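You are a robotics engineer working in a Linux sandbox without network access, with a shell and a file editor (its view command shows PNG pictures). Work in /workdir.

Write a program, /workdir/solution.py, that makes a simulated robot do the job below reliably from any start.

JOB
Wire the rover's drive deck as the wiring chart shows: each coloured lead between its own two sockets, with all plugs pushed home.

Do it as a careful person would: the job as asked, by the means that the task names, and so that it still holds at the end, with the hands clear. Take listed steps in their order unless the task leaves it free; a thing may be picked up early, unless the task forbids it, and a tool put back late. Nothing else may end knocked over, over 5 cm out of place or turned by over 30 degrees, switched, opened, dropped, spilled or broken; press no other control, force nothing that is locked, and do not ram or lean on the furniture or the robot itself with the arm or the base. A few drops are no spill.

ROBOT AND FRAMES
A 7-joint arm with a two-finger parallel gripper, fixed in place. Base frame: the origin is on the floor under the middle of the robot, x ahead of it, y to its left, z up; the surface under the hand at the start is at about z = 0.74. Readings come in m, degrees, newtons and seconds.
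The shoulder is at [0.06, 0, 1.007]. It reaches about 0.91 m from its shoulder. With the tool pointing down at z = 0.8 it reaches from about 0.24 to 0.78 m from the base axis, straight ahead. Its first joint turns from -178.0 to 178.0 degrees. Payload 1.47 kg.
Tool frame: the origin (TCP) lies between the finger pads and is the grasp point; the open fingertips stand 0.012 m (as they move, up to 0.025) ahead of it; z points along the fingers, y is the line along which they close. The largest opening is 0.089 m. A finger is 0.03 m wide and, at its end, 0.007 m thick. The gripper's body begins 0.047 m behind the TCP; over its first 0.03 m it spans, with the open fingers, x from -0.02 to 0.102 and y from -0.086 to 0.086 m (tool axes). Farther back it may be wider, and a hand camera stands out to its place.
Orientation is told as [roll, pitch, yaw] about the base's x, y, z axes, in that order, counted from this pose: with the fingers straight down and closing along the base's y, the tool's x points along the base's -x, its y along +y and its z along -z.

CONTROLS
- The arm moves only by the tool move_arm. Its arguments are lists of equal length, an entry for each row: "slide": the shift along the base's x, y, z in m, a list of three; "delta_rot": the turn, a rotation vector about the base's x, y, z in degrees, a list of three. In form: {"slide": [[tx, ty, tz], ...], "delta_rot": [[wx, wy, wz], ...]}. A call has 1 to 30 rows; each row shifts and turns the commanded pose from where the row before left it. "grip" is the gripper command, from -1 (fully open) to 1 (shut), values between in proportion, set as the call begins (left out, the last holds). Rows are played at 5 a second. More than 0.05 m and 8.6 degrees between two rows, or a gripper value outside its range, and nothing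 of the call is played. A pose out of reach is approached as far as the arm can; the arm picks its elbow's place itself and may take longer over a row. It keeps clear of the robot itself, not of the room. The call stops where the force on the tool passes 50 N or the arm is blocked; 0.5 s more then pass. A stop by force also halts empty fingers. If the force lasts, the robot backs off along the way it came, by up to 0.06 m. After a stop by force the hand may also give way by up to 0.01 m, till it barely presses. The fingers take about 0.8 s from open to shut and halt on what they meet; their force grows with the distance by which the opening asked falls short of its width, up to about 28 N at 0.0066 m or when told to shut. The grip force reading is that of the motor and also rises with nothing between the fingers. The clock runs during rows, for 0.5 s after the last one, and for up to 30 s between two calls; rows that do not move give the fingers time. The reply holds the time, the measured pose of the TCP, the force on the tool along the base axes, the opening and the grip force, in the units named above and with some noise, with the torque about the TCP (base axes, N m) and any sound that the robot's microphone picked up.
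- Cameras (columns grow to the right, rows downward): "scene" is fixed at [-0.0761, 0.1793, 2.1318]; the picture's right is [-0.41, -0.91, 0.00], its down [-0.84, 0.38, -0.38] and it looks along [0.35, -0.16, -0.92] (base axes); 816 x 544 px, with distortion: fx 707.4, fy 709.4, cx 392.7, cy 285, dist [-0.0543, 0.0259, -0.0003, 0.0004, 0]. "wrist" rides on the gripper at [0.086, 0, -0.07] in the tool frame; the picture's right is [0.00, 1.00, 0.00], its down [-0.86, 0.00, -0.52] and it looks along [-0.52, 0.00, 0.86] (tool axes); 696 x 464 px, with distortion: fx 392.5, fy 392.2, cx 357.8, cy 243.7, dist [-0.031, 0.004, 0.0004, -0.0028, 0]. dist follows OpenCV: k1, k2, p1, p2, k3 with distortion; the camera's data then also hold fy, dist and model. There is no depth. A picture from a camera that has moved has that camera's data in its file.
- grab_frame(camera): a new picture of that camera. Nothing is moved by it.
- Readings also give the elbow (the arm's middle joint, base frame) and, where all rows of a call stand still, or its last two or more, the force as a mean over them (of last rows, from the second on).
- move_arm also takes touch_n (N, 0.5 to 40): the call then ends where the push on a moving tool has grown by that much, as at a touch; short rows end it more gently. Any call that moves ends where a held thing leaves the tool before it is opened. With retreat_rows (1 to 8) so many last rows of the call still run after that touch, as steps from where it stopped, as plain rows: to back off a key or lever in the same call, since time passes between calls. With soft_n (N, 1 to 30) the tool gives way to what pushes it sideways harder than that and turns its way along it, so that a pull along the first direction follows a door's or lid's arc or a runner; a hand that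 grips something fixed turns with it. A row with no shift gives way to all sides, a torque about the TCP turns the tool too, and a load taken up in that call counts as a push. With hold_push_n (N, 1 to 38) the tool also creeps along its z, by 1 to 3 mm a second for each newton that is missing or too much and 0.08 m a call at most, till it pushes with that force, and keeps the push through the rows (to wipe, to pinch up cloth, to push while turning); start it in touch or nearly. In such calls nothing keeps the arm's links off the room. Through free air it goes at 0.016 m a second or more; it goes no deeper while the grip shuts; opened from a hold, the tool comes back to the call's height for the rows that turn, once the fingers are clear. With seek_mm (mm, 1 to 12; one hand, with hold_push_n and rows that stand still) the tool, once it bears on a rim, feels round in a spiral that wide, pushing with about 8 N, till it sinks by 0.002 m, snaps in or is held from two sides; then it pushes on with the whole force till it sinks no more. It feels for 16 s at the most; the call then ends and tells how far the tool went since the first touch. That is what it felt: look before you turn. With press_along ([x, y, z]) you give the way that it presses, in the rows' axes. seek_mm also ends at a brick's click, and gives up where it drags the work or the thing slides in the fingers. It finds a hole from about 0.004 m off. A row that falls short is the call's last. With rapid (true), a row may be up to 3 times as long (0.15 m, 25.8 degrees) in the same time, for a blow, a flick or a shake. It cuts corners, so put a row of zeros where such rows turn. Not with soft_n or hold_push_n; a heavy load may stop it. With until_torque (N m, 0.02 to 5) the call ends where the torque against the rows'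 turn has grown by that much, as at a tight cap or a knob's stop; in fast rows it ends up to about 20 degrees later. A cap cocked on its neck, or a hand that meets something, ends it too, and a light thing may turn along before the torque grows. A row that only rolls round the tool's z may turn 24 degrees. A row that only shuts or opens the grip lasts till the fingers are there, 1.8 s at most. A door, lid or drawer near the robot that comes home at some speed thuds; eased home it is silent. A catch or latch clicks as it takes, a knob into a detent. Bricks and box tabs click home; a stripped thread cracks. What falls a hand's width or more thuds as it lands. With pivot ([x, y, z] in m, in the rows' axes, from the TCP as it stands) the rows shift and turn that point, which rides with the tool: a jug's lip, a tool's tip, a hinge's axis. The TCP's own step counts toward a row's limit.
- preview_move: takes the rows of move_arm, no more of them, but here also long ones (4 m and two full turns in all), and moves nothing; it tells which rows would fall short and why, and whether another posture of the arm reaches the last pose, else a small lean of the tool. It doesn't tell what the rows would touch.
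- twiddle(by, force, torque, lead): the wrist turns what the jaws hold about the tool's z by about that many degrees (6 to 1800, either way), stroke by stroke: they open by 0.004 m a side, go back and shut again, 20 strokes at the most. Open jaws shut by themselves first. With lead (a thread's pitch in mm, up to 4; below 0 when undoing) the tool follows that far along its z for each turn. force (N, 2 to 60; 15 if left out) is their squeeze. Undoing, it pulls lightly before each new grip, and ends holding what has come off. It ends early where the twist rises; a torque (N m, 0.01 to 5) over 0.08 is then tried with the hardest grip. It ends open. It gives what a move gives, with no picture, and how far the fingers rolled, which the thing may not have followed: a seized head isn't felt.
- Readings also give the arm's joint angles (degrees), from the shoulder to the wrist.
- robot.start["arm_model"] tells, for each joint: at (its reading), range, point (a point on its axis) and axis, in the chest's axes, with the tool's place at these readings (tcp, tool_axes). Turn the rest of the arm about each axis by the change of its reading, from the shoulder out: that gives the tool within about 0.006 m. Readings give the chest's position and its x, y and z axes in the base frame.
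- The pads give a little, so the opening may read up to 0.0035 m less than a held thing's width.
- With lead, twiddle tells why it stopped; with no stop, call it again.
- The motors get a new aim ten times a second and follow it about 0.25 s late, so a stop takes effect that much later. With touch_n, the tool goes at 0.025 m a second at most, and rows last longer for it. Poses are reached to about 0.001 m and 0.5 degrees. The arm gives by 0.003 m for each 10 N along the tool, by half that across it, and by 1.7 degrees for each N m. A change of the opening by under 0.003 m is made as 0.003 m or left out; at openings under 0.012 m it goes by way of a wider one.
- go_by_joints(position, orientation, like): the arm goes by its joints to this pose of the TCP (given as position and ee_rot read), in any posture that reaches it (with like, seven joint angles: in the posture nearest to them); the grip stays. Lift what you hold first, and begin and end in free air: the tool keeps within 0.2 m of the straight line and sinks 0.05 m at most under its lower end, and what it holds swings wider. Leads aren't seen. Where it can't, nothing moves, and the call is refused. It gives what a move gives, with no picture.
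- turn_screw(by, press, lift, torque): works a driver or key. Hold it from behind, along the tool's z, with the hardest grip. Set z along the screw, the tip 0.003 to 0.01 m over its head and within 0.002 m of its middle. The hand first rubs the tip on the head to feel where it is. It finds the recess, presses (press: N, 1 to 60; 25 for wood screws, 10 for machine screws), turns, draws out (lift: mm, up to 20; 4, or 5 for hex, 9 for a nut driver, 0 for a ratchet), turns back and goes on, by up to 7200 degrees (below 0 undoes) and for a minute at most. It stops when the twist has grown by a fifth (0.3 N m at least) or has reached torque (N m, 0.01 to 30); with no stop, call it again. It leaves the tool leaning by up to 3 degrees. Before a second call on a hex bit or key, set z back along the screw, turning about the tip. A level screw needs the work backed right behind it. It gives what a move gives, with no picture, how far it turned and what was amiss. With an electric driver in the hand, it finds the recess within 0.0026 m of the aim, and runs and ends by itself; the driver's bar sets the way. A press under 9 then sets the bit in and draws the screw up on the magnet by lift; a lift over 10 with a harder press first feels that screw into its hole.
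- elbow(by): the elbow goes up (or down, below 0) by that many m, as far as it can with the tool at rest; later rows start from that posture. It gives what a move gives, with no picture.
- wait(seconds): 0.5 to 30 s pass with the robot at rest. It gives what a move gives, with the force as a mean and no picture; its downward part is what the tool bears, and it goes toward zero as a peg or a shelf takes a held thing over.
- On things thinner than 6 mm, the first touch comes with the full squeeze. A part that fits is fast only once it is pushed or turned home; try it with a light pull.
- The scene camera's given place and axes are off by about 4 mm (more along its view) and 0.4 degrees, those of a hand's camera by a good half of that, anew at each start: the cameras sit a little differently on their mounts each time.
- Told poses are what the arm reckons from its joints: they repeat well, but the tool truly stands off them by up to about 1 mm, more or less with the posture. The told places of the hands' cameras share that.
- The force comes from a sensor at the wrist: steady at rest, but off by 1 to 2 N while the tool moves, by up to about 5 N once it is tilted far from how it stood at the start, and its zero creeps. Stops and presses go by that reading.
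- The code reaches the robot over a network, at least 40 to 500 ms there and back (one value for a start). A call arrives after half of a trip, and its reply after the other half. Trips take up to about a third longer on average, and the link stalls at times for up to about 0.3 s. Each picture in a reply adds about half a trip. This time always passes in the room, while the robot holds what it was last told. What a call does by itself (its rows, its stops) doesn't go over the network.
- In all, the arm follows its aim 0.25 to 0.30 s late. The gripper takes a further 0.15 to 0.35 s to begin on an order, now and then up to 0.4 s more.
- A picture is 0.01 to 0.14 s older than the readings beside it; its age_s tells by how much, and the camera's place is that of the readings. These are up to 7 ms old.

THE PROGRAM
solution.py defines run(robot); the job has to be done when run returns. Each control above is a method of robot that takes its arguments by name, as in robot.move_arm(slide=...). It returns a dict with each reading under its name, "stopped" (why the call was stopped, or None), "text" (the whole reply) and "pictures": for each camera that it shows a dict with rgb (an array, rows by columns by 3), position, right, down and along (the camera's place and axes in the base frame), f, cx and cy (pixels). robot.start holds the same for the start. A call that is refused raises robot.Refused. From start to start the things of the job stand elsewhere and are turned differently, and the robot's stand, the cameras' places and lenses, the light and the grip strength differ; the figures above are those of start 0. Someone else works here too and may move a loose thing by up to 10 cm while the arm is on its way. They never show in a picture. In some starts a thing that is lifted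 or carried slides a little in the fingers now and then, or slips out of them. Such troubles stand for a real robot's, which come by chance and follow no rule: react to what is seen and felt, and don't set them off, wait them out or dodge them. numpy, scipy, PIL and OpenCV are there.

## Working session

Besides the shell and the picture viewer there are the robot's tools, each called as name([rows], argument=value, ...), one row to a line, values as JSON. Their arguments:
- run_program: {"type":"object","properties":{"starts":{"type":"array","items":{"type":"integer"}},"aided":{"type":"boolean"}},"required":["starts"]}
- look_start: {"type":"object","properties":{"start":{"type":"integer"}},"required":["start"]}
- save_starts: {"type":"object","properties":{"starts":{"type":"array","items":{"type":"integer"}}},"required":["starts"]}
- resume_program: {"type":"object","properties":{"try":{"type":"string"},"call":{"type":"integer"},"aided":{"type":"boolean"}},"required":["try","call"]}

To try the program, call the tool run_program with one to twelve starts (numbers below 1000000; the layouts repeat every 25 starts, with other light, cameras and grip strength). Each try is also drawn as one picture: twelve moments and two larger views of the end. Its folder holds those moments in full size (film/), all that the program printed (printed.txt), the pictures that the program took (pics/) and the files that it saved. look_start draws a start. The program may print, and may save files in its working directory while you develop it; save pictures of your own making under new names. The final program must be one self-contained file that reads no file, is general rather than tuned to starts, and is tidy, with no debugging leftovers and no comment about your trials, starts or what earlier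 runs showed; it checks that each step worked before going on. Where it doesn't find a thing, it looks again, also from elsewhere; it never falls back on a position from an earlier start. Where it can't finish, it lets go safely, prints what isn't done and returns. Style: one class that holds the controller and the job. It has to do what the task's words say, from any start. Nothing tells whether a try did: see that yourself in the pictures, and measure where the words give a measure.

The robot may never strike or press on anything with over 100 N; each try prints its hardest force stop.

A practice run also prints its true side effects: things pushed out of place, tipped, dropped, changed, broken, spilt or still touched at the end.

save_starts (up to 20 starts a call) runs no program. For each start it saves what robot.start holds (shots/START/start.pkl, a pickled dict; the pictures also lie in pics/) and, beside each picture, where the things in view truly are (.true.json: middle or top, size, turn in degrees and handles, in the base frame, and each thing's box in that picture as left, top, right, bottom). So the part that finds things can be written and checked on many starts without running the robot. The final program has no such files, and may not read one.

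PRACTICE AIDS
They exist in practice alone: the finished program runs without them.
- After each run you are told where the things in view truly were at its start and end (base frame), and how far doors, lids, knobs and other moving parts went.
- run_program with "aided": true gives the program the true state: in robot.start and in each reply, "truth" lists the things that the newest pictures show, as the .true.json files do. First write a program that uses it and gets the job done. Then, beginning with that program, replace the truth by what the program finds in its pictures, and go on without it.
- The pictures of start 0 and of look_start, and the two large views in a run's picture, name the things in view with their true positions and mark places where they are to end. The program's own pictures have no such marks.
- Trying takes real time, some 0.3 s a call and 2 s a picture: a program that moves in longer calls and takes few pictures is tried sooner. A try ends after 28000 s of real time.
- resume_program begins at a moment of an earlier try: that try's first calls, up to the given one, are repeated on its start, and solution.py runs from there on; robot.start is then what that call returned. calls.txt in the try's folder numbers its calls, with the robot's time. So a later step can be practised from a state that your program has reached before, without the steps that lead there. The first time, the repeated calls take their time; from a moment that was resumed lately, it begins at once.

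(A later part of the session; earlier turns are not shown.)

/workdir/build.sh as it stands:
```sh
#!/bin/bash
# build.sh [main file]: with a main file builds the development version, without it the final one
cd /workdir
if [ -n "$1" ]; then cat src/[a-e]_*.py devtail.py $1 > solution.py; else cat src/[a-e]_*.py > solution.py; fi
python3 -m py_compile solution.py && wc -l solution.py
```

```bash
cd /workdir && sed -n 271,530p src/d_job.py; cat src/e_run.py
```

```text
        return sorted(self.skew + np.sign(middle) * np.arange(52, 129, 4), key=cost)

    def hoisted(self, goal):
        """The poses that lift the whole lead clear of the deck and the other leads, and take it over a pose."""
        place, yaw, tilt = self.pose
        height = self.table + .40
        return [drawn_in(*at_height((place - .04 * heading(yaw) * (tilt > 10), yaw, np.clip(tilt, -10, 10)), height)),
                drawn_in(*at_height((*goal[:2], 0), height))]

    def leave_at(self, place):
        """Notes where the held lead's free end is to be looked for."""
        self.laid[self.held.colour], self.expected[self.held.colour] = place, self.side_of(place)

    def trail(self, name, way, yaw, tilt):
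        """The poses that trail the held lead to a socket from a bearing, or None if the arm can't take them."""
        mouth, out = self.socket(name), heading(way)
        for start, lean in ((SPAN, 75), (.16, 70), (.16, 55)):
            lay = way + 180, lean - self.held.angle
            goals = [self.carrying(mouth + start * out + .17 * UP, *lay),
                     self.carrying(mouth + .03 * out + OVER_LEADS * UP, *lay),
                     self.carrying(mouth + .09 * UP, *lay), self.carrying(mouth + HOVER * UP, yaw, tilt)]
            goals = self.hoisted(goals[0]) + goals
            if self.passable(goals + self.pushing(name, yaw, tilt)):
                return goals
        return None

    def bring_first(self, name):
        """Lifts the whole lead and trails it to a socket, so that its other end is left lying on the table."""
        for ways, yaws in ((2, 2), (10, 4)):
            for way in self.lay_ways(name)[:ways]:
                for yaw, tilt in self.entries(name, way)[:yaws]:
                    goals = self.trail(name, way, yaw, tilt)
                    if goals:
                        self.tried[name].append(SimpleNamespace(yaw=yaw, way=way))
                        self.leave_at(self.socket(name) + SPAN * heading(way))
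                        return self.fly(*goals)
            self.unwind(self.hoisted(self.pose)[0])
        raise RuntimeError('the socket is out of reach')

    def slackened(self, anchor, swerve=0):
        """The pose that has the held plug over the other leads and near enough to its plugged-in end."""
        _, yaw, tilt = self.pose
        out = (self.tip - self.socket(anchor)) * (1, 1, 0)
        point = self.socket(anchor) + min(.16, np.linalg.norm(out)) * unit(out) + OVER_LEADS * UP
        return drawn_in(*self.carrying(point, yaw + swerve, min(tilt, 10)))

    def bring_second(self, name, anchor):
        """Carries a plug whose other end is plugged in to its socket, keeping the cord slack."""
        mouth = self.socket(name)
        cord = bearing(self.socket(anchor) - mouth)
        for (yaw, tilt), swerve in itertools.product(self.entries(name, cord)[:14], (0, 40, -40)):
            goals = [self.slackened(anchor, swerve), self.carrying(mouth + OVER_LEADS * UP, yaw, tilt),
                     self.carrying(mouth + HOVER * UP, yaw, tilt)]
            if self.passable(goals + self.pushing(name, yaw, tilt)):
                self.tried[name].append(SimpleNamespace(yaw=yaw, way=cord))
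                return self.fly(*goals)
        raise RuntimeError('the socket is out of reach')

    def put_back(self):
        """Lays the held plug down on the table beside the deck, so that it can be taken afresh."""
        anchor, tilt = self.anchor(self.held.colour), min(50, 75 - self.held.angle)
        if anchor:
            spots = [(self.socket(anchor) + (SPAN + .015) * heading(way), way) for way in self.lay_ways(anchor)]
        else:
            spots = [(self.deck + (.13, side * y, 0), 0) for y in (.42, .37, .32, .27) for side in (1, -1)]
            spots.sort(key=lambda spot: -bare(self.views[self.side_of(spot[0])],
                                              level_grid(spot[0] - (.13, 0, DECK_HEIGHT), .16, .03, .005)))
        for spot, yaw in spots:
            down = self.carrying(np.array([*spot[:2], self.table + .003]), yaw, tilt)
            over = drawn_in(down[0] - (.08 if anchor else .18) * heading(yaw) + .17 * UP, yaw, min(tilt, 20))
            goals = ([self.slackened(anchor)] if anchor else self.hoisted(over)) + [over, raised(down, .03)]
            if self.clearance(*raised(down, .004)) > 0 and self.passable(goals):
                self.leave_at(spot)
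                self.fly(*goals)
                self.move(down, touch_n=5)
                break
        self.let_go()

    def let_go(self):
        self.held = None
        self.spread(max(AJAR, self.state['opening'] + .006))
        self.move(raised(self.pose, .035), step=.02)
        self.rise()

    # Setting it in

    def sight_socket(self, name):
        """A socket's mouth, moved onto the line of sight in which its ring shows."""
        shot, mouth = self.look(), self.socket(name)
        ring, _ = ring_centre(shot, mouth, .004)
        if ring is None:
            return mouth
        sight = unit(ring - shot.place)
        seen = shot.place + sight * ((mouth - shot.place) @ sight)
        return seen if np.linalg.norm(seen - mouth) < .0025 else mouth

    def press(self, force, slides, turns=None, **options):
        """Plays rows while pushing straight down with a force."""
        return self.play(slides, turns, hold_push_n=force, press_along=[0, 0, -1], **options)

    def ease(self):
        """Eases the fingers on the pressed-down plug; one held by its edges may roll flat and is gripped anew."""
        for _ in range(2):
            tip = self.tip
            if self.press(13, [STILL] * 5, grip=grip_for(self.state['opening'] - .003)):
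                return
            self.spread(0)
            self.held.tip = (tip - self.tcp) @ self.axes * (1, 0, 1)
            self.press(13, [STILL] * 4)

    def swivel(self, lean, yaw, mouth):
        """With the pin's tip in the mouth, eases the fingers and moves them on till the plug stands upright."""
        ahead = heading(yaw)
        self.press(13, [STILL] * 2 + [.001 * ahead] * 5)
        if self.tip[2] > mouth[2] - .001:
            self.press(13, [STILL] * 3, seek_mm=6)
        self.ease()
        pivot = pivot_of(self.held)
        goal = (self.tcp + self.axes @ pivot) @ ahead + travel_for(lean)
        for _ in range(3):
            left = goal - (self.tcp + self.axes @ pivot) @ ahead
            if left < .0012:
                break
            left += max(-.003, (7 + self.force @ ahead) / 2000)
            count = int(left / .002) + 1
            self.press(13, [ahead * left / count] * count + [STILL] * 2)
        left = goal - (self.tcp + self.axes @ pivot) @ ahead
        self.held = swivelled(self.held, lean - np.degrees(left / LEVER[0]))
        self.press(10, [STILL] * 5, grip=grip_for(0), soft_n=1)

    def rock_home(self, yaw, clicks):
        """Pushes hard with the plug leaning a little to one side and the other, until it snaps."""
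        for lean in (2, SLANT, 10, -5):
            change = lean - self.held.angle - self.pose[2]
            if abs(change) > 4.5:
                count = int(abs(change) / 2.5) + 1
                self.press(14, [STILL] * count, [-heading(yaw + 90) * change / count] * count,
                           pivot=(self.tip - self.tcp).tolist())
            if self.clicks <= clicks:
                self.press(35, [STILL] * 7, soft_n=1)
            if self.clicks > clicks:
                return

    def stir(self, mouth, yaw):
        """Draws the pin out and takes it round the mouth, to shove away a cord that lies under the plug."""
        self.press(2, [STILL] * 4, soft_n=1)
        self.fly(raised(self.pose, mouth[2] + .004 - self.tip[2]), step=.005)
        ring = [mouth + .002 * UP + min(.012, .004 + angle / 12000) * heading(yaw + angle)
                for angle in range(0, 451, 45)]
        self.move(*(self.carrying(point, yaw, SLANT - self.held.angle) for point in ring), touch_n=10)

    def wrench(self):
        """The mean force and moment on the tool at rest."""
        readings = []
        for _ in range(3):
            self.note(self.robot.wait(seconds=.5))
            readings.append([*self.force, *self.state['moment']])
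        return np.mean(readings, axis=0)

    def feel_tip(self, level):
        """With the pin pressed on a block's top, tells from force and moment how the plug sits in the fingers."""
        pressed, axes, depth = self.wrench(), self.axes, level - self.tcp[2]
        self.move(raised(self.pose, .018))
        fx, fy, fz, mx, my, _ = pressed - self.wrench()
        tip = np.array([(depth * fx - my) / max(fz, 1), (mx + depth * fy) / max(fz, 1), depth]) @ axes
        if fz < 12 or np.linalg.norm(tip - self.held.tip) > .025 or abs(tip[1]) > .006:
            raise RuntimeError('something other than the pin bears on the deck')
        old, new = self.held.tip - pivot_of(self.held), tip - pivot_of(self.held)
        self.held.angle += np.degrees(np.arctan2(new[0], new[2]) - np.arctan2(old[0], old[2]))
        self.held.tip = tip * (1, .5, 1)

    def set_in(self, mouth, yaw, planned):
        """One go at feeling the held plug into a socket and pushing it home; tells whether it snapped."""
        lean = self.held.angle + planned if self.held.angle + planned > SLANT + 5 else SLANT
        short = (.002 - .0025 * np.sin(np.radians(lean))) * (lean > SLANT)
        landing = self.carrying(mouth + .003 * UP - short * heading(yaw), yaw, lean - self.held.angle)
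        self.fly(raised(landing, .015))
        if self.move(landing, touch_n=6) > .012:
            raise RuntimeError('something is in the way of the plug')
        clicks, inside = self.clicks, False
        if lean > SLANT:
            self.swivel(lean, yaw, mouth)
            inside = self.tip[2] < mouth[2] - .0035
        if self.clicks <= clicks and not inside:
            self.press(28, [STILL] * 3, seek_mm=6, soft_n=1)
            inside = 'sank' in str(self.state['stopped'])
        if self.clicks <= clicks and not inside:
            self.press(24, [STILL] * 6)
        if self.clicks <= clicks and np.linalg.norm((self.tip - mouth)[:2]) > .012:
            raise RuntimeError('the pin slid away from the socket')
        if self.clicks <= clicks and (inside or self.tip[2] < mouth[2] - .001):
            self.rock_home(yaw, clicks)
        if self.clicks > clicks:
            return True
        if inside or self.tip[2] < mouth[2] - .0065:
            self.stir(mouth, yaw)
        else:
            self.feel_tip(mouth[2])
        return False

    def push_fully(self, mouth):
        """If the fingers came down on the block before the plug, takes it higher and pushes it to the end."""
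        self.press(2, [STILL] * 4, soft_n=1)
        if (self.tcp + FINGER_ENDS @ self.axes.T)[:, 2].min() < mouth[2] + .002:
            self.spread(self.state['opening'] + .006)
            self.move(raised(self.pose, .005))
            self.spread(0)
            self.press(30, [STILL] * 7, soft_n=1)
            self.press(2, [STILL] * 4, soft_n=1)

    def plug_in(self, name):
        """From just over a socket, sets the held plug in and lets go of it."""
        _, yaw, planned = self.pose
        mouth = self.sight_socket(name)
        try:
            if not any(self.set_in(mouth, yaw, planned) for _ in range(2)):
                raise RuntimeError('the plug did not go home')
        except RuntimeError:
            self.move(raised(self.pose, HOVER), step=.015)
            self.disentangle()
            raise
        self.seated[name], self.seats[name] = self.held.colour, self.pose[1] + 45 * (self.state['opening'] > .019)
        self.held = None
        self.push_fully(mouth)
        self.let_go()

    def unplug(self, name):
        """Takes a plug out of its socket again."""
        colour, middle = self.seated[name], np.array([-.004, 0, FINGERTIP - .004])
        seat = self.socket(name) - (PINS[colour][0] - PROUD) * UP
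        for twist, angle in itertools.product((0, 180, 90, -90), (12, 0, 24)):
            hold = hold_of(colour, middle, angle)
            pose = self.carrying(seat, self.seats[name] + twist, -angle, hold)
            goals = self.clearance(*pose, name) > 0 and self.route(raised(pose, OVER_LEADS), pose, skip=name)
            if goals:
                break
        else:
            raise RuntimeError('the plugged-in end is out of reach')
        self.fly(*goals, raised(pose, .04), grip=grip_for(AJAR + .004))
        if self.move(pose, touch_n=12) < .004:
            self.spread(0)
        if not .0135 < self.state['opening'] < .0235:
            self.seats[name] += 90
            self.let_go()
            raise RuntimeError('the fingers did not close on the plugged-in end')
        self.held, self.pops = hold, self.pops + 1
        del self.seated[name]
        self.move(raised(pose, .012), step=.002)
        self.fly(raised(pose, HOVER))
        self.disentangle()

    # The job

    def survey(self):
        """Finds the deck, reads the chart, and notes where the leads lie and in which order they can be taken."""
        self.find_deck()
        self.read_chart()
        self.gauge_deck()
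        shots = {side: self.overview(side) for side in (-1, 1)}
        for colour in COLOURS:
            self.expected[colour] = max(shots, key=lambda side: self.plugs_in(shots[side], colour)[1])
        self.order = self.untangled([pair for side, shot in shots.items() for pair in crossings(
            shot, level_grid(self.deck + (.06, side * .335, .004 - DECK_HEIGHT), .26, .14, .001))])

    def inwards(self):
        """The leads from the ends of the hub inwards, so that no cord comes to lie over an empty socket of the hub."""
        return sorted(self.plan, key=lambda colour: (abs(HUB[self.plan[colour][0]][1]) < .05,
                                                     -abs(OUTER[self.plan[colour][1]][1])))

    def untangled(self, crossed):
        """The order that takes a lead before those that it lies on, and else keeps neighbours in the hub in turn."""
        weights = dict.fromkeys(crossed, 10)
        for pair in itertools.combinations(self.inwards(), 2):
            first, second = (np.array(HUB[self.plan[colour][0]]) for colour in pair)
            weights.setdefault(pair, (.04 / np.linalg.norm(first - second)) ** 4 * (1 if abs(first[1]) > .05 else .1))
        return min(itertools.permutations(self.inwards()),
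                   key=lambda order: sum(weights.get(pair, 0) for pair in itertools.combinations(order[::-1], 2)))

    def open_ends(self, colour):
        return [name for name in self.plan[colour] if name not in self.seated]

    def next_lead(self):
        """The lead whose turn it is, or None; the hub's ends come first, and a lead that keeps failing waits."""
        due = ([colour for colour in self.order if len(self.open_ends(colour)) == 2]
               + [colour for colour in reversed(self.inwards()) if len(self.open_ends(colour)) == 1])
        rounds = {colour: len(self.troubles[colour]) // 7 for colour in due}
        return min((colour for colour in due if rounds[colour] < 3), key=rounds.get, default=None)

    def wire_end(self, colour):
        """Plugs in one more end of a lead; if its free end can't be had, the other comes out and is set in afresh."""
        if self.held and (self.held.colour != colour or self.held.tries >= 2):
            self.put_back()
        if not self.held:
            self.misses[colour] += 1
            if self.misses[colour] % 4 == 0 and self.anchor(colour):
                self.unplug(self.anchor(colour))
            else:
                self.take(colour)
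            if self.held.angle > STEEPEST:
                self.put_back()
                self.take(colour)
            self.misses[colour] = 0
        self.held.tries += 1
        name, anchor = self.open_ends(colour)[0], self.anchor(colour)
        if anchor:
            self.bring_second(name, anchor)
        else:
            self.bring_first(name)
        self.plug_in(name)

    def check_seats(self):
        """Looks at the deck from three sides, and forgets the plugs whose sockets show empty."""
        for yaw in (-70, 0, 70):
            self.unwind(drawn_in(*self.viewpoint(self.deck, .4, yaw, 25)))
            shot = self.look()
            for name in list(self.seated):
                if socket_empty(shot, self.socket(name), self.seated[name]):
                    self.troubles[self.seated.pop(name)].append('it came out again')
        self.pops = self.heard['pop']

    def wire(self):
        """Plugs in end after end, trying again in other ways where something goes wrong."""
        while colour := self.next_lead():
            try:
                if self.held or self.heard['pop'] <= self.pops:
                    self.wire_end(colour)
                if self.heard['pop'] > self.pops or not self.next_lead():
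                    self.check_seats()
            except self.setbacks as trouble:
                self.troubles[colour].append(trouble)

    def withdraw(self):
        """Leaves the hand empty and clear of everything."""
        try:
            if self.held:
                self.put_back()
            self.rise()
        except self.setbacks:
            with contextlib.suppress(*self.setbacks):
                self.let_go()

    def run(self):
        try:
            self.survey()
        except self.setbacks as trouble:
            print(f'Nothing is wired: {trouble}.')
            return
        self.wire()
        self.withdraw()
        print(f'{len(self.seated)} of {len(SOCKETS)} plugs are home.')
        for colour in self.plan:
            for name in self.open_ends(colour):
                print(f'The {colour} lead is not in socket {name}: {self.troubles[colour][-1]}.')


def run(robot):
    Wiring(robot).run()
```

```bash
cd /workdir && ./build.sh && awk 'length>120' solution.py | wc -l && python3 -m pyflakes solution.py 2>&1 | head; grep -n -i "debug\|start [0-9]\|trial run\|truth\|open(" solution.py | head; cp solution.py old/final_a.py
```

```text
1438 solution.py
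0
python3.13: No module named pyflakes
```

run_program(starts=[100,101,102,103,104,105,106,107,108,109,110,111])

```text
start 100: the program ran to its end; ended at 987 s after 500 calls; force stops 0; side effects: none; picture: runs/032_start100/film.png
truly, at the start (base frame, m): red lead middle [0.419, 0.299, 0.744]; red plug middle [0.283, 0.282, 0.748], turned -83.0 degrees; red plug middle [0.555, 0.316, 0.748], turned -83.0 degrees; yellow lead middle [0.437, -0.398, 0.744]; yellow plug middle [0.3, -0.401, 0.748], turned -89.0 degrees; yellow plug middle [0.573, -0.396, 0.748], turned -89.0 degrees; blue lead middle [0.362, 0.364, 0.744]; blue plug middle [0.225, 0.362, 0.748], turned -89.0 degrees; blue plug middle [0.499, 0.366, 0.748], turned -89.0 degrees; white lead middle [0.481, 0.17, 0.744]; white plug middle [0.346, 0.154, 0.748], turned -84.0 degrees; white plug middle [0.617, 0.186, 0.748], turned -83.0 degrees; green lead middle [0.375, -0.265, 0.744]; green plug middle [0.244, -0.236, 0.748], turned -110.0 degrees; green plug middle [0.512, -0.266, 0.748], turned -87.0 degrees; orange lead middle [0.407, 0.23, 0.744]
truly, at the end (base frame, m): red lead middle [0.418, 0.067, 0.858]; red plug middle [0.405, 0.105, 0.786], turned -165.0 degrees; red plug middle [0.415, 0.014, 0.786], turned 168.0 degrees; yellow lead middle [0.442, -0.022, 0.848]; yellow plug middle [0.415, -0.033, 0.786], turned 10.0 degrees; yellow plug middle [0.483, -0.062, 0.786], turned -127.0 degrees; blue lead middle [0.37, -0.144, 0.846]; blue plug middle [0.307, -0.172, 0.787], turned -50.0 degrees; blue plug middle [0.415, -0.08, 0.787], turned 1.0 degrees; white lead middle [0.438, -0.167, 0.856]; white plug middle [0.483, -0.172, 0.786], turned 55.0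 degrees; white plug middle [0.415, -0.127, 0.786], turned -37.0 degrees; green lead middle [0.435, 0.037, 0.857]; green plug middle [0.483, 0.048, 0.786], turned 126.0 degrees; green plug middle [0.375, 0.014, 0.786], turned 152.0 degrees; orange lead middle [0.336, 0.016, 0.856]
16 of 16 plugs are home.

start 101: the program ran to its end; ended at 837 s after 473 calls; force stops 0; side effects: none; picture: runs/032_start101/film.png
truly, at the start (base frame, m): red lead middle [0.45, 0.234, 0.744]; red plug middle [0.313, 0.231, 0.748], turned -89.0 degrees; red plug middle [0.586, 0.237, 0.748], turned -89.0 degrees; yellow lead middle [0.458, -0.448, 0.744]; yellow plug middle [0.323, -0.427, 0.748], turned -99.0 degrees; yellow plug middle [0.593, -0.469, 0.748], turned -99.0 degrees; blue lead middle [0.391, 0.277, 0.744]; blue plug middle [0.254, 0.272, 0.748], turned -88.0 degrees; blue plug middle [0.528, 0.281, 0.748], turned -88.0 degrees; white lead middle [0.457, 0.127, 0.744]; white plug middle [0.322, 0.152, 0.748], turned -100.0 degrees; white plug middle [0.592, 0.109, 0.748], turned -93.0 degrees; green lead middle [0.387, -0.327, 0.744]; green plug middle [0.253, -0.299, 0.748], turned -102.0 degrees; green plug middle [0.521, -0.354, 0.748], turned -102.0 degrees; orange lead middle [0.368, 0.121, 0.744]
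truly, at the end (base frame, m): red lead middle [0.415, 0.022, 0.855]; red plug middle [0.415, -0.036, 0.786], turned -7.0 degrees; red plug middle [0.405, 0.055, 0.786], turned 8.0 degrees; yellow lead middle [0.441, -0.074, 0.85]; yellow plug middle [0.483, -0.112, 0.786], turned 76.0 degrees; yellow plug middle [0.415, -0.083, 0.786], turned 179.0 degrees; blue lead middle [0.364, -0.192, 0.847]; blue plug middle [0.416, -0.13, 0.787], turned 143.0 degrees; blue plug middle [0.307, -0.222, 0.787], turned 47.0 degrees; white lead middle [0.438, -0.217, 0.856]; white plug middle [0.483, -0.222, 0.786], turned 47.0 degrees; white plug middle [0.415, -0.177, 0.786], turned -39.0 degrees; green lead middle [0.425, -0.004, 0.854]; green plug middle [0.483, -0.002, 0.786], turned 121.0 degrees; green plug middle [0.375, -0.036, 0.787], turned -171.0 degrees; orange lead middle [0.328, -0.044, 0.857]
16 of 16 plugs are home.

start 102: the program ran to its end; ended at 821 s after 463 calls; force stops 0; side effects: none; picture: runs/032_start102/film.png
truly, at the start (base frame, m): red lead middle [0.469, 0.252, 0.744]; red plug middle [0.603, 0.229, 0.748], turned -100.0 degrees; yellow lead middle [0.522, -0.328, 0.744]; yellow plug middle [0.386, -0.314, 0.748], turned -96.0 degrees; yellow plug middle [0.658, -0.341, 0.748], turned -96.0 degrees; blue lead middle [0.414, 0.332, 0.744]; blue plug middle [0.282, 0.365, 0.748], turned -104.0 degrees; blue plug middle [0.547, 0.298, 0.748], turned -104.0 degrees; white lead middle [0.436, 0.128, 0.744]; white plug middle [0.3, 0.147, 0.748], turned -98.0 degrees; white plug middle [0.571, 0.11, 0.748], turned -98.0 degrees; green lead middle [0.362, -0.309, 0.744]; green plug middle [0.225, -0.314, 0.748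], turned -88.0 degrees; green plug middle [0.498, -0.305, 0.748], turned -88.0 degrees; orange lead middle [0.37, 0.197, 0.744]; orange plug middle [0.236, 0.171, 0.748], turned -79.0 degrees
truly, at the end (base frame, m): red lead middle [0.406, 0.023, 0.855]; red plug middle [0.415, -0.036, 0.786], turned -5.0 degrees; red plug middle [0.405, 0.054, 0.787], turned -5.0 degrees; yellow lead middle [0.444, -0.076, 0.852]; yellow plug middle [0.484, -0.112, 0.787], turned 75.0 degrees; yellow plug middle [0.415, -0.083, 0.786], turned -177.0 degrees; blue lead middle [0.371, -0.193, 0.847]; blue plug middle [0.415, -0.13, 0.786], turned -157.0 degrees; blue plug middle [0.307, -0.222, 0.786], turned 138.0 degrees; white lead middle [0.443, -0.213, 0.858]; white plug middle [0.415, -0.177, 0.786], turned 136.0 degrees; white plug middle [0.483, -0.222, 0.786], turned 152.0 degrees; green lead middle [0.434, 0.0, 0.851]; green plug middle [0.375, -0.036, 0.786], turned -35.0 degrees; green plug middle [0.483, -0.002, 0.786], turned -151.0 degrees; orange lead middle [0.345, -0.032, 0.858]
16 of 16 plugs are home.

start 103: the program ran to its end; ended at 832 s after 460 calls; force stops 0; side effects: none; picture: runs/032_start103/film.png
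truly, at the start (base frame, m): red lead middle [0.518, 0.17, 0.744]; red plug middle [0.382, 0.173, 0.748], turned -91.0 degrees; red plug middle [0.655, 0.167, 0.748], turned -91.0 degrees; yellow lead middle [0.487, -0.501, 0.744]; yellow plug middle [0.351, -0.485, 0.748], turned -97.0 degrees; yellow plug middle [0.623, -0.517, 0.748], turned -97.0 degrees; blue lead middle [0.525, 0.222, 0.744]; blue plug middle [0.389, 0.224, 0.748], turned -91.0 degrees; blue plug middle [0.662, 0.224, 0.748], turned -89.0 degrees; white lead middle [0.431, 0.105, 0.744]; white plug middle [0.294, 0.098, 0.748], turned -87.0 degrees; white plug middle [0.567, 0.113, 0.748], turned -87.0 degrees; green lead middle [0.405, -0.397, 0.744]; green plug middle [0.542, -0.397, 0.748], turned -90.0 degrees; orange lead middle [0.434, 0.188, 0.744]; orange plug middle [0.303, 0.227, 0.748], turned -113.0 degrees
truly, at the end (base frame, m): red lead middle [0.447, -0.027, 0.855]; red plug middle [0.465, -0.086, 0.786], turned 34.0 degrees; red plug middle [0.455, 0.006, 0.787], turned 0.0 degrees; yellow lead middle [0.494, -0.12, 0.848]; yellow plug middle [0.533, -0.162, 0.786], turned 41.0 degrees; yellow plug middle [0.465, -0.133, 0.787], turned 176.0 degrees; blue lead middle [0.415, -0.24, 0.848]; blue plug middle [0.465, -0.18, 0.786], turned 140.0 degrees; blue plug middle [0.357, -0.272, 0.786], turned 86.0 degrees; white lead middle [0.503, -0.261, 0.859]; white plug middle [0.533, -0.272, 0.786], turned 13.0 degrees; white plug middle [0.465, -0.227, 0.786], turned 0.0 degrees; green lead middle [0.48, -0.053, 0.855]; green plug middle [0.533, -0.052, 0.786], turned 117.0 degrees; green plug middle [0.425, -0.086, 0.787], turned 178.0 degrees; orange lead middle [0.396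, -0.087, 0.812]
16 of 16 plugs are home.

start 104: the program ran to its end; ended at 911 s after 531 calls; force stops 0; side effects: none; picture: runs/032_start104/film.png
truly, at the start (base frame, m): red lead middle [0.409, 0.212, 0.744]; red plug middle [0.273, 0.21, 0.748], turned -89.0 degrees; red plug middle [0.546, 0.214, 0.748], turned -89.0 degrees; yellow lead middle [0.464, -0.415, 0.744]; yellow plug middle [0.327, -0.416, 0.748], turned -90.0 degrees; yellow plug middle [0.601, -0.415, 0.748], turned -90.0 degrees; blue lead middle [0.387, 0.297, 0.744]; blue plug middle [0.252, 0.283, 0.748], turned -84.0 degrees; blue plug middle [0.524, 0.311, 0.748], turned -84.0 degrees; white lead middle [0.391, 0.069, 0.744]; white plug middle [0.254, 0.075, 0.748], turned -92.0 degrees; white plug middle [0.527, 0.064, 0.748], turned -92.0 degrees; green lead middle [0.448, -0.367, 0.744]; green plug middle [0.311, -0.371, 0.748], turned -90.0 degrees; green plug middle [0.584, -0.358, 0.748], turned -86.0 degrees; orange lead middle [0.385, 0.151, 0.744]
truly, at the end (base frame, m): red lead middle [0.414, -0.031, 0.857]; red plug middle [0.405, 0.005, 0.786], turned -177.0 degrees; red plug middle [0.415, -0.086, 0.786], turned 168.0 degrees; yellow lead middle [0.442, -0.122, 0.849]; yellow plug middle [0.483, -0.162, 0.786], turned 68.0 degrees; yellow plug middle [0.415, -0.132, 0.787], turned 172.0 degrees; blue lead middle [0.367, -0.238, 0.851]; blue plug middle [0.415, -0.18, 0.786], turned -162.0 degrees; blue plug middle [0.307, -0.272, 0.786], turned 133.0 degrees; white lead middle [0.444, -0.267, 0.857]; white plug middle [0.415, -0.227, 0.786], turned 146.0 degrees; white plug middle [0.483, -0.273, 0.787], turned -140.0 degrees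; green lead middle [0.431, -0.053, 0.855]; green plug middle [0.484, -0.052, 0.787], turned 111.0 degrees; green plug middle [0.375, -0.086, 0.786], turned 180.0 degrees; orange lead middle [0.325, -0.096, 0.854]
16 of 16 plugs are home.

start 105: the program ran to its end; ended at 794 s after 484 calls; force stops 0; side effects: none; picture: runs/032_start105/film.png
truly, at the start (base frame, m): red lead middle [0.478, 0.344, 0.744]; red plug middle [0.341, 0.35, 0.748], turned -93.0 degrees; red plug middle [0.614, 0.338, 0.748], turned -93.0 degrees; yellow lead middle [0.469, -0.349, 0.744]; yellow plug middle [0.332, -0.354, 0.748], turned -88.0 degrees; yellow plug middle [0.605, -0.345, 0.748], turned -88.0 degrees; blue lead middle [0.49, 0.455, 0.744]; blue plug middle [0.355, 0.435, 0.748], turned -82.0 degrees; blue plug middle [0.626, 0.474, 0.748], turned -82.0 degrees; white lead middle [0.503, 0.22, 0.744]; white plug middle [0.367, 0.209, 0.748], turned -85.0 degrees; white plug middle [0.639, 0.232, 0.748], turned -85.0 degrees; green lead middle [0.562, -0.25, 0.744]; green plug middle [0.43, -0.212, 0.748], turned -106.0 degrees; green plug middle [0.694, -0.287, 0.748], turned -103.0 degrees; orange lead middle [0.568, 0.248, 0.744]
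truly, at the end (base frame, m): red lead middle [0.482, 0.113, 0.822]; red plug middle [0.506, 0.156, 0.787], turned -89.0 degrees; red plug middle [0.515, 0.064, 0.786], turned 174.0 degrees; yellow lead middle [0.544, 0.029, 0.848]; yellow plug middle [0.515, 0.017, 0.786], turned 3.0 degrees; yellow plug middle [0.583, -0.012, 0.786], turned -136.0 degrees; blue lead middle [0.474, -0.09, 0.847]; blue plug middle [0.407, -0.122, 0.786], turned -48.0 degrees; blue plug middle [0.515, -0.03, 0.786], turned 56.0 degrees; white lead middle [0.541, -0.118, 0.856]; white plug middle [0.583, -0.123, 0.787], turned 33.0 degrees; white plug middle [0.515, -0.077, 0.786], turned -40.0 degrees; green lead middle [0.517, 0.106, 0.826]; green plug middle [0.583, 0.098, 0.786], turned -154.0 degrees; green plug middle [0.475, 0.064, 0.786], turned 146.0 degrees; orange lead middle [0.459, 0.083, 0.826]
16 of 16 plugs are home.

start 106: the program ran to its end; ended at 958 s after 522 calls; force stops 0; side effects: none; picture: runs/032_start106/film.png
truly, at the start (base frame, m): red lead middle [0.493, 0.299, 0.744]; red plug middle [0.357, 0.294, 0.748], turned -88.0 degrees; red plug middle [0.63, 0.305, 0.748], turned -88.0 degrees; yellow lead middle [0.551, -0.409, 0.744]; yellow plug middle [0.417, -0.436, 0.748], turned -79.0 degrees; yellow plug middle [0.685, -0.382, 0.748], turned -79.0 degrees; blue lead middle [0.6, 0.33, 0.744]; blue plug middle [0.466, 0.355, 0.748], turned -101.0 degrees; blue plug middle [0.735, 0.305, 0.748], turned -101.0 degrees; white lead middle [0.554, 0.185, 0.744]; white plug middle [0.418, 0.181, 0.748], turned -85.0 degrees; white plug middle [0.691, 0.179, 0.748], turned -94.0 degrees; green lead middle [0.51,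 -0.266, 0.744]; green plug middle [0.374, -0.271, 0.748], turned -88.0 degrees; green plug middle [0.647, -0.262, 0.748], turned -88.0 degrees; orange lead middle [0.469, 0.221, 0.744]
truly, at the end (base frame, m): red lead middle [0.519, 0.068, 0.857]; red plug middle [0.515, 0.014, 0.786], turned -11.0 degrees; red plug middle [0.505, 0.105, 0.786], turned 12.0 degrees; yellow lead middle [0.542, -0.022, 0.848]; yellow plug middle [0.583, -0.062, 0.786], turned 38.0 degrees; yellow plug middle [0.515, -0.033, 0.786], turned 177.0 degrees; blue lead middle [0.474, -0.14, 0.848]; blue plug middle [0.515, -0.08, 0.786], turned -130.0 degrees; blue plug middle [0.407, -0.172, 0.786], turned 139.0 degrees; white lead middle [0.548, -0.164, 0.858]; white plug middle [0.515, -0.127, 0.786], turned 149.0 degrees; white plug middle [0.583, -0.171, 0.787], turned -165.0 degrees; green lead middle [0.541, 0.034, 0.855]; green plug middle [0.475, 0.014, 0.786], turned -43.0 degrees; green plug middle [0.583, 0.048, 0.786], turned -39.0 degrees; orange lead middle [0.439, 0.021, 0.854]
16 of 16 plugs are home.

start 107: the program ran to its end; ended at 934 s after 478 calls; force stops 1, the hardest at 50 N; side effects: none; picture: runs/032_start107/film.png
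truly, at the start (base frame, m): red lead middle [0.606, 0.334, 0.744]; red plug middle [0.47, 0.32, 0.748], turned -84.0 degrees; red plug middle [0.742, 0.348, 0.748], turned -84.0 degrees; yellow lead middle [0.657, -0.376, 0.744]; yellow plug middle [0.525, -0.411, 0.748], turned -76.0 degrees; yellow plug middle [0.788, -0.336, 0.748], turned -73.0 degrees; blue lead middle [0.528, 0.37, 0.744]; blue plug middle [0.392, 0.368, 0.748], turned -89.0 degrees; blue plug middle [0.665, 0.372, 0.748], turned -89.0 degrees; white lead middle [0.547, 0.2, 0.744]; white plug middle [0.41, 0.201, 0.748], turned -90.0 degrees; white plug middle [0.683, 0.199, 0.748], turned -90.0 degrees; green lead middle [0.535, -0.273, 0.744]; green plug middle [0.399, -0.255, 0.748], turned -97.0 degrees; green plug middle [0.67, -0.291, 0.748], turned -97.0 degrees; orange lead middle [0.614, 0.225, 0.744]
truly, at the end (base frame, m): red lead middle [0.568, 0.069, 0.855]; red plug middle [0.555, 0.105, 0.786], turned 174.0 degrees; red plug middle [0.565, 0.014, 0.786], turned 168.0 degrees; yellow lead middle [0.594, -0.019, 0.846]; yellow plug middle [0.633, -0.062, 0.786], turned 25.0 degrees; yellow plug middle [0.565, -0.033, 0.786], turned 177.0 degrees; blue lead middle [0.519, -0.142, 0.846]; blue plug middle [0.565, -0.08, 0.786], turned 171.0 degrees; blue plug middle [0.457, -0.172, 0.786], turned 144.0 degrees; white lead middle [0.6, -0.167, 0.856]; white plug middle [0.565, -0.127, 0.786], turned 150.0 degrees; white plug middle [0.633, -0.172, 0.786], turned -180.0 degrees; green lead middle [0.584, 0.029, 0.857]; green plug middle [0.633, 0.048, 0.786], turned 153.0 degrees; green plug middle [0.525, 0.014, 0.786], turned 138.0 degrees; orange lead middle [0.485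, 0.01, 0.857]
16 of 16 plugs are home.

start 108: the program ran to its end; ended at 798 s after 467 calls; force stops 0; side effects: none; picture: runs/032_start108/film.png
truly, at the start (base frame, m): red lead middle [0.516, 0.308, 0.744]; red plug middle [0.38, 0.301, 0.748], turned -87.0 degrees; red plug middle [0.653, 0.314, 0.748], turned -87.0 degrees; yellow lead middle [0.598, -0.418, 0.744]; yellow plug middle [0.461, -0.419, 0.748], turned -89.0 degrees; yellow plug middle [0.735, -0.416, 0.748], turned -89.0 degrees; blue lead middle [0.471, 0.381, 0.744]; blue plug middle [0.336, 0.367, 0.748], turned -84.0 degrees; blue plug middle [0.607, 0.396, 0.748], turned -84.0 degrees; white lead middle [0.507, 0.182, 0.744]; white plug middle [0.371, 0.193, 0.748], turned -94.0 degrees; white plug middle [0.643, 0.172, 0.748], turned -94.0 degrees; green lead middle [0.572, -0.261, 0.744]; green plug middle [0.435, -0.262, 0.748], turned -89.0 degrees; green plug middle [0.708, -0.259, 0.748], turned -89.0 degrees; orange lead middle [0.472, 0.252, 0.744]
truly, at the end (base frame, m): red lead middle [0.512, 0.07, 0.857]; red plug middle [0.505, 0.105, 0.786], turned 177.0 degrees; red plug middle [0.515, 0.014, 0.786], turned 169.0 degrees; yellow lead middle [0.54, -0.023, 0.848]; yellow plug middle [0.584, -0.063, 0.787], turned 40.0 degrees; yellow plug middle [0.515, -0.033, 0.786], turned -168.0 degrees; blue lead middle [0.468, -0.143, 0.847]; blue plug middle [0.407, -0.172, 0.786], turned -93.0 degrees; blue plug middle [0.515, -0.08, 0.787], turned -11.0 degrees; white lead middle [0.547, -0.164, 0.859]; white plug middle [0.583, -0.172, 0.786], turned 13.0 degrees; white plug middle [0.515, -0.127, 0.786], turned -32.0 degrees; green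 lead middle [0.534, 0.047, 0.854]; green plug middle [0.583, 0.048, 0.786], turned 52.0 degrees; green plug middle [0.475, 0.014, 0.786], turned 139.0 degrees; orange lead middle [0.428, 0.001, 0.855]
16 of 16 plugs are home.

start 109: the program ran to its end; ended at 833 s after 482 calls; force stops 0; side effects: none; picture: runs/032_start109/film.png
truly, at the start (base frame, m): red lead middle [0.402, 0.246, 0.744]; red plug middle [0.265, 0.24, 0.748], turned -88.0 degrees; red plug middle [0.539, 0.252, 0.748], turned -88.0 degrees; yellow lead middle [0.489, -0.424, 0.744]; yellow plug middle [0.353, -0.431, 0.748], turned -87.0 degrees; yellow plug middle [0.626, -0.417, 0.748], turned -87.0 degrees; blue lead middle [0.479, 0.274, 0.744]; blue plug middle [0.343, 0.279, 0.748], turned -92.0 degrees; blue plug middle [0.616, 0.269, 0.748], turned -92.0 degrees; white lead middle [0.385, 0.141, 0.744]; white plug middle [0.25, 0.16, 0.748], turned -98.0 degrees; white plug middle [0.521, 0.123, 0.748], turned -98.0 degrees; green lead middle [0.512, -0.338, 0.744]; green plug middle [0.38, -0.37, 0.748], turned -81.0 degrees; green plug middle [0.643, -0.301, 0.748], turned -77.0 degrees; orange lead middle [0.369, 0.199, 0.744]
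truly, at the end (base frame, m): red lead middle [0.41, 0.023, 0.856]; red plug middle [0.405, 0.056, 0.787], turned 174.0 degrees; red plug middle [0.415, -0.036, 0.787], turned 176.0 degrees; yellow lead middle [0.442, -0.073, 0.849]; yellow plug middle [0.415, -0.083, 0.787], turned 5.0 degrees; yellow plug middle [0.483, -0.112, 0.786], turned -105.0 degrees; blue lead middle [0.367, -0.19, 0.849]; blue plug middle [0.307, -0.222, 0.786], turned -68.0 degrees; blue plug middle [0.415, -0.13, 0.786], turned -6.0 degrees; white lead middle [0.44, -0.217, 0.856]; white plug middle [0.483, -0.222, 0.787], turned 47.0 degrees; white plug middle [0.415, -0.176, 0.787], turned -43.0 degrees; green lead middle [0.433, -0.008, 0.856]; green plug middle [0.483, -0.002, 0.786], turned 119.0 degrees; green plug middle [0.375, -0.036, 0.786], turned 145.0 degrees; orange lead middle [0.333, -0.041, 0.858]
16 of 16 plugs are home.

start 110: the program ran to its end; ended at 813 s after 474 calls; force stops 0; side effects: none; picture: runs/032_start110/film.png
truly, at the start (base frame, m): red lead middle [0.534, 0.334, 0.744]; red plug middle [0.398, 0.316, 0.748], turned -83.0 degrees; red plug middle [0.669, 0.351, 0.748], turned -83.0 degrees; yellow lead middle [0.538, -0.353, 0.744]; yellow plug middle [0.402, -0.368, 0.748], turned -87.0 degrees; yellow plug middle [0.674, -0.335, 0.748], turned -83.0 degrees; blue lead middle [0.422, 0.393, 0.744]; blue plug middle [0.285, 0.395, 0.748], turned -91.0 degrees; blue plug middle [0.559, 0.391, 0.748], turned -91.0 degrees; white lead middle [0.44, 0.188, 0.744]; white plug middle [0.303, 0.194, 0.748], turned -93.0 degrees; white plug middle [0.577, 0.182, 0.748], turned -93.0 degrees; green lead middle [0.453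, -0.295, 0.744]; green plug middle [0.59, -0.284, 0.748], turned -86.0 degrees; orange lead middle [0.534, 0.244, 0.744]; orange plug middle [0.4, 0.217, 0.748], turned -79.0 degrees
truly, at the end (base frame, m): red lead middle [0.463, 0.07, 0.857]; red plug middle [0.465, 0.014, 0.786], turned -12.0 degrees; red plug middle [0.455, 0.105, 0.786], turned -2.0 degrees; yellow lead middle [0.487, -0.029, 0.85]; yellow plug middle [0.533, -0.062, 0.786], turned 114.0 degrees; yellow plug middle [0.465, -0.033, 0.786], turned -169.0 degrees; blue lead middle [0.419, -0.145, 0.844]; blue plug middle [0.357, -0.172, 0.786], turned -46.0 degrees; blue plug middle [0.465, -0.08, 0.786], turned 3.0 degrees; white lead middle [0.493, -0.166, 0.857]; white plug middle [0.465, -0.127, 0.786], turned 147.0 degrees; white plug middle [0.533, -0.172, 0.786], turned -153.0 degrees; green lead middle [0.484, 0.044, 0.855]; green plug middle [0.425, 0.014, 0.786], turned -41.0 degrees; green plug middle [0.533, 0.048, 0.786], turned -71.0 degrees; orange lead middle [0.389, 0.019, 0.856]
16 of 16 plugs are home.

start 111: the program ran to its end; ended at 804 s after 494 calls; force stops 0; side effects: none; picture: runs/032_start111/film.png
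truly, at the start (base frame, m): red lead middle [0.46, 0.33, 0.744]; red plug middle [0.323, 0.327, 0.748], turned -89.0 degrees; red plug middle [0.597, 0.334, 0.748], turned -89.0 degrees; yellow lead middle [0.505, -0.389, 0.744]; yellow plug middle [0.37, -0.413, 0.748], turned -80.0 degrees; yellow plug middle [0.64, -0.366, 0.748], turned -80.0 degrees; blue lead middle [0.417, 0.376, 0.744]; blue plug middle [0.281, 0.364, 0.748], turned -85.0 degrees; blue plug middle [0.553, 0.388, 0.748], turned -85.0 degrees; white lead middle [0.482, 0.219, 0.744]; white plug middle [0.346, 0.203, 0.748], turned -84.0 degrees; white plug middle [0.618, 0.236, 0.748], turned -83.0 degrees; green lead middle [0.358, -0.26, 0.744]; green plug middle [0.223, -0.243, 0.748], turned -97.0 degrees; green plug middle [0.494, -0.276, 0.748], turned -97.0 degrees; orange lead middle [0.372, 0.19, 0.746]
truly, at the end (base frame, m): red lead middle [0.412, 0.072, 0.856]; red plug middle [0.415, 0.014, 0.786], turned -10.0 degrees; red plug middle [0.405, 0.105, 0.786], turned -1.0 degrees; yellow lead middle [0.445, -0.023, 0.85]; yellow plug middle [0.415, -0.033, 0.787], turned -4.0 degrees; yellow plug middle [0.483, -0.062, 0.786], turned -113.0 degrees; blue lead middle [0.363, -0.142, 0.847]; blue plug middle [0.307, -0.172, 0.786], turned -139.0 degrees; blue plug middle [0.415, -0.08, 0.786], turned -28.0 degrees; white lead middle [0.44, -0.166, 0.857]; white plug middle [0.483, -0.171, 0.788], turned 38.0 degrees; white plug middle [0.415, -0.127, 0.786], turned -35.0 degrees; green lead middle [0.436, 0.048, 0.851]; green plug middle [0.483, 0.048, 0.786], turned 112.0 degrees; green plug middle [0.375, 0.014, 0.786], turned 152.0 degrees; orange lead middle [0.334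, 0.008, 0.858]
16 of 16 plugs are home.
```

```bash
cd /workdir && ls runs/032_start100/pics | tail -8; ls runs/032_start100/film | tail -5; cat mont.py; for s in 100 101 102 103 104 105 106 107 108 109 110 111; do ls runs/032_start$s/pics/*wrist.png | tail -2 | head -1; done > v/list.txt; python3 mont.py v/a.png 2 696 $(head -6 v/list.txt); python3 mont.py v/b.png 2 696 $(tail -6 v/list.txt)
```

```text
540_wrist.json
540_wrist.png
550_wrist.json
550_wrist.png
552_wrist.json
552_wrist.png
554_wrist.json
554_wrist.png
07_438s.png
08_606s.png
09_709s.png
10_847s.png
11_987s.png
import sys,cv2,numpy as np,glob,pickle
def mont(files,out,cols=2,w=None):
    ims=[]
    for f in files:
        im=pickle.load(open(f,'rb'))['rgb'][:,:,::-1].copy() if f.endswith('.pkl') else cv2.imread(f)
        W=w or 696; im=cv2.resize(im,(W,W*2//3),interpolation=cv2.INTER_AREA)
        cv2.putText(im,f.split('/')[-1][:-4],(4,14),0,.5,(0,255,255),1); ims.append(im)
    while len(ims)%cols: ims.append(ims[0]*0)
    cv2.imwrite(out,np.vstack([np.hstack(ims[i:i+cols]) for i in range(0,len(ims),cols)]))
if __name__=='__main__':
    mont(sys.argv[4:],sys.argv[1],int(sys.argv[2]),int(sys.argv[3]))
```

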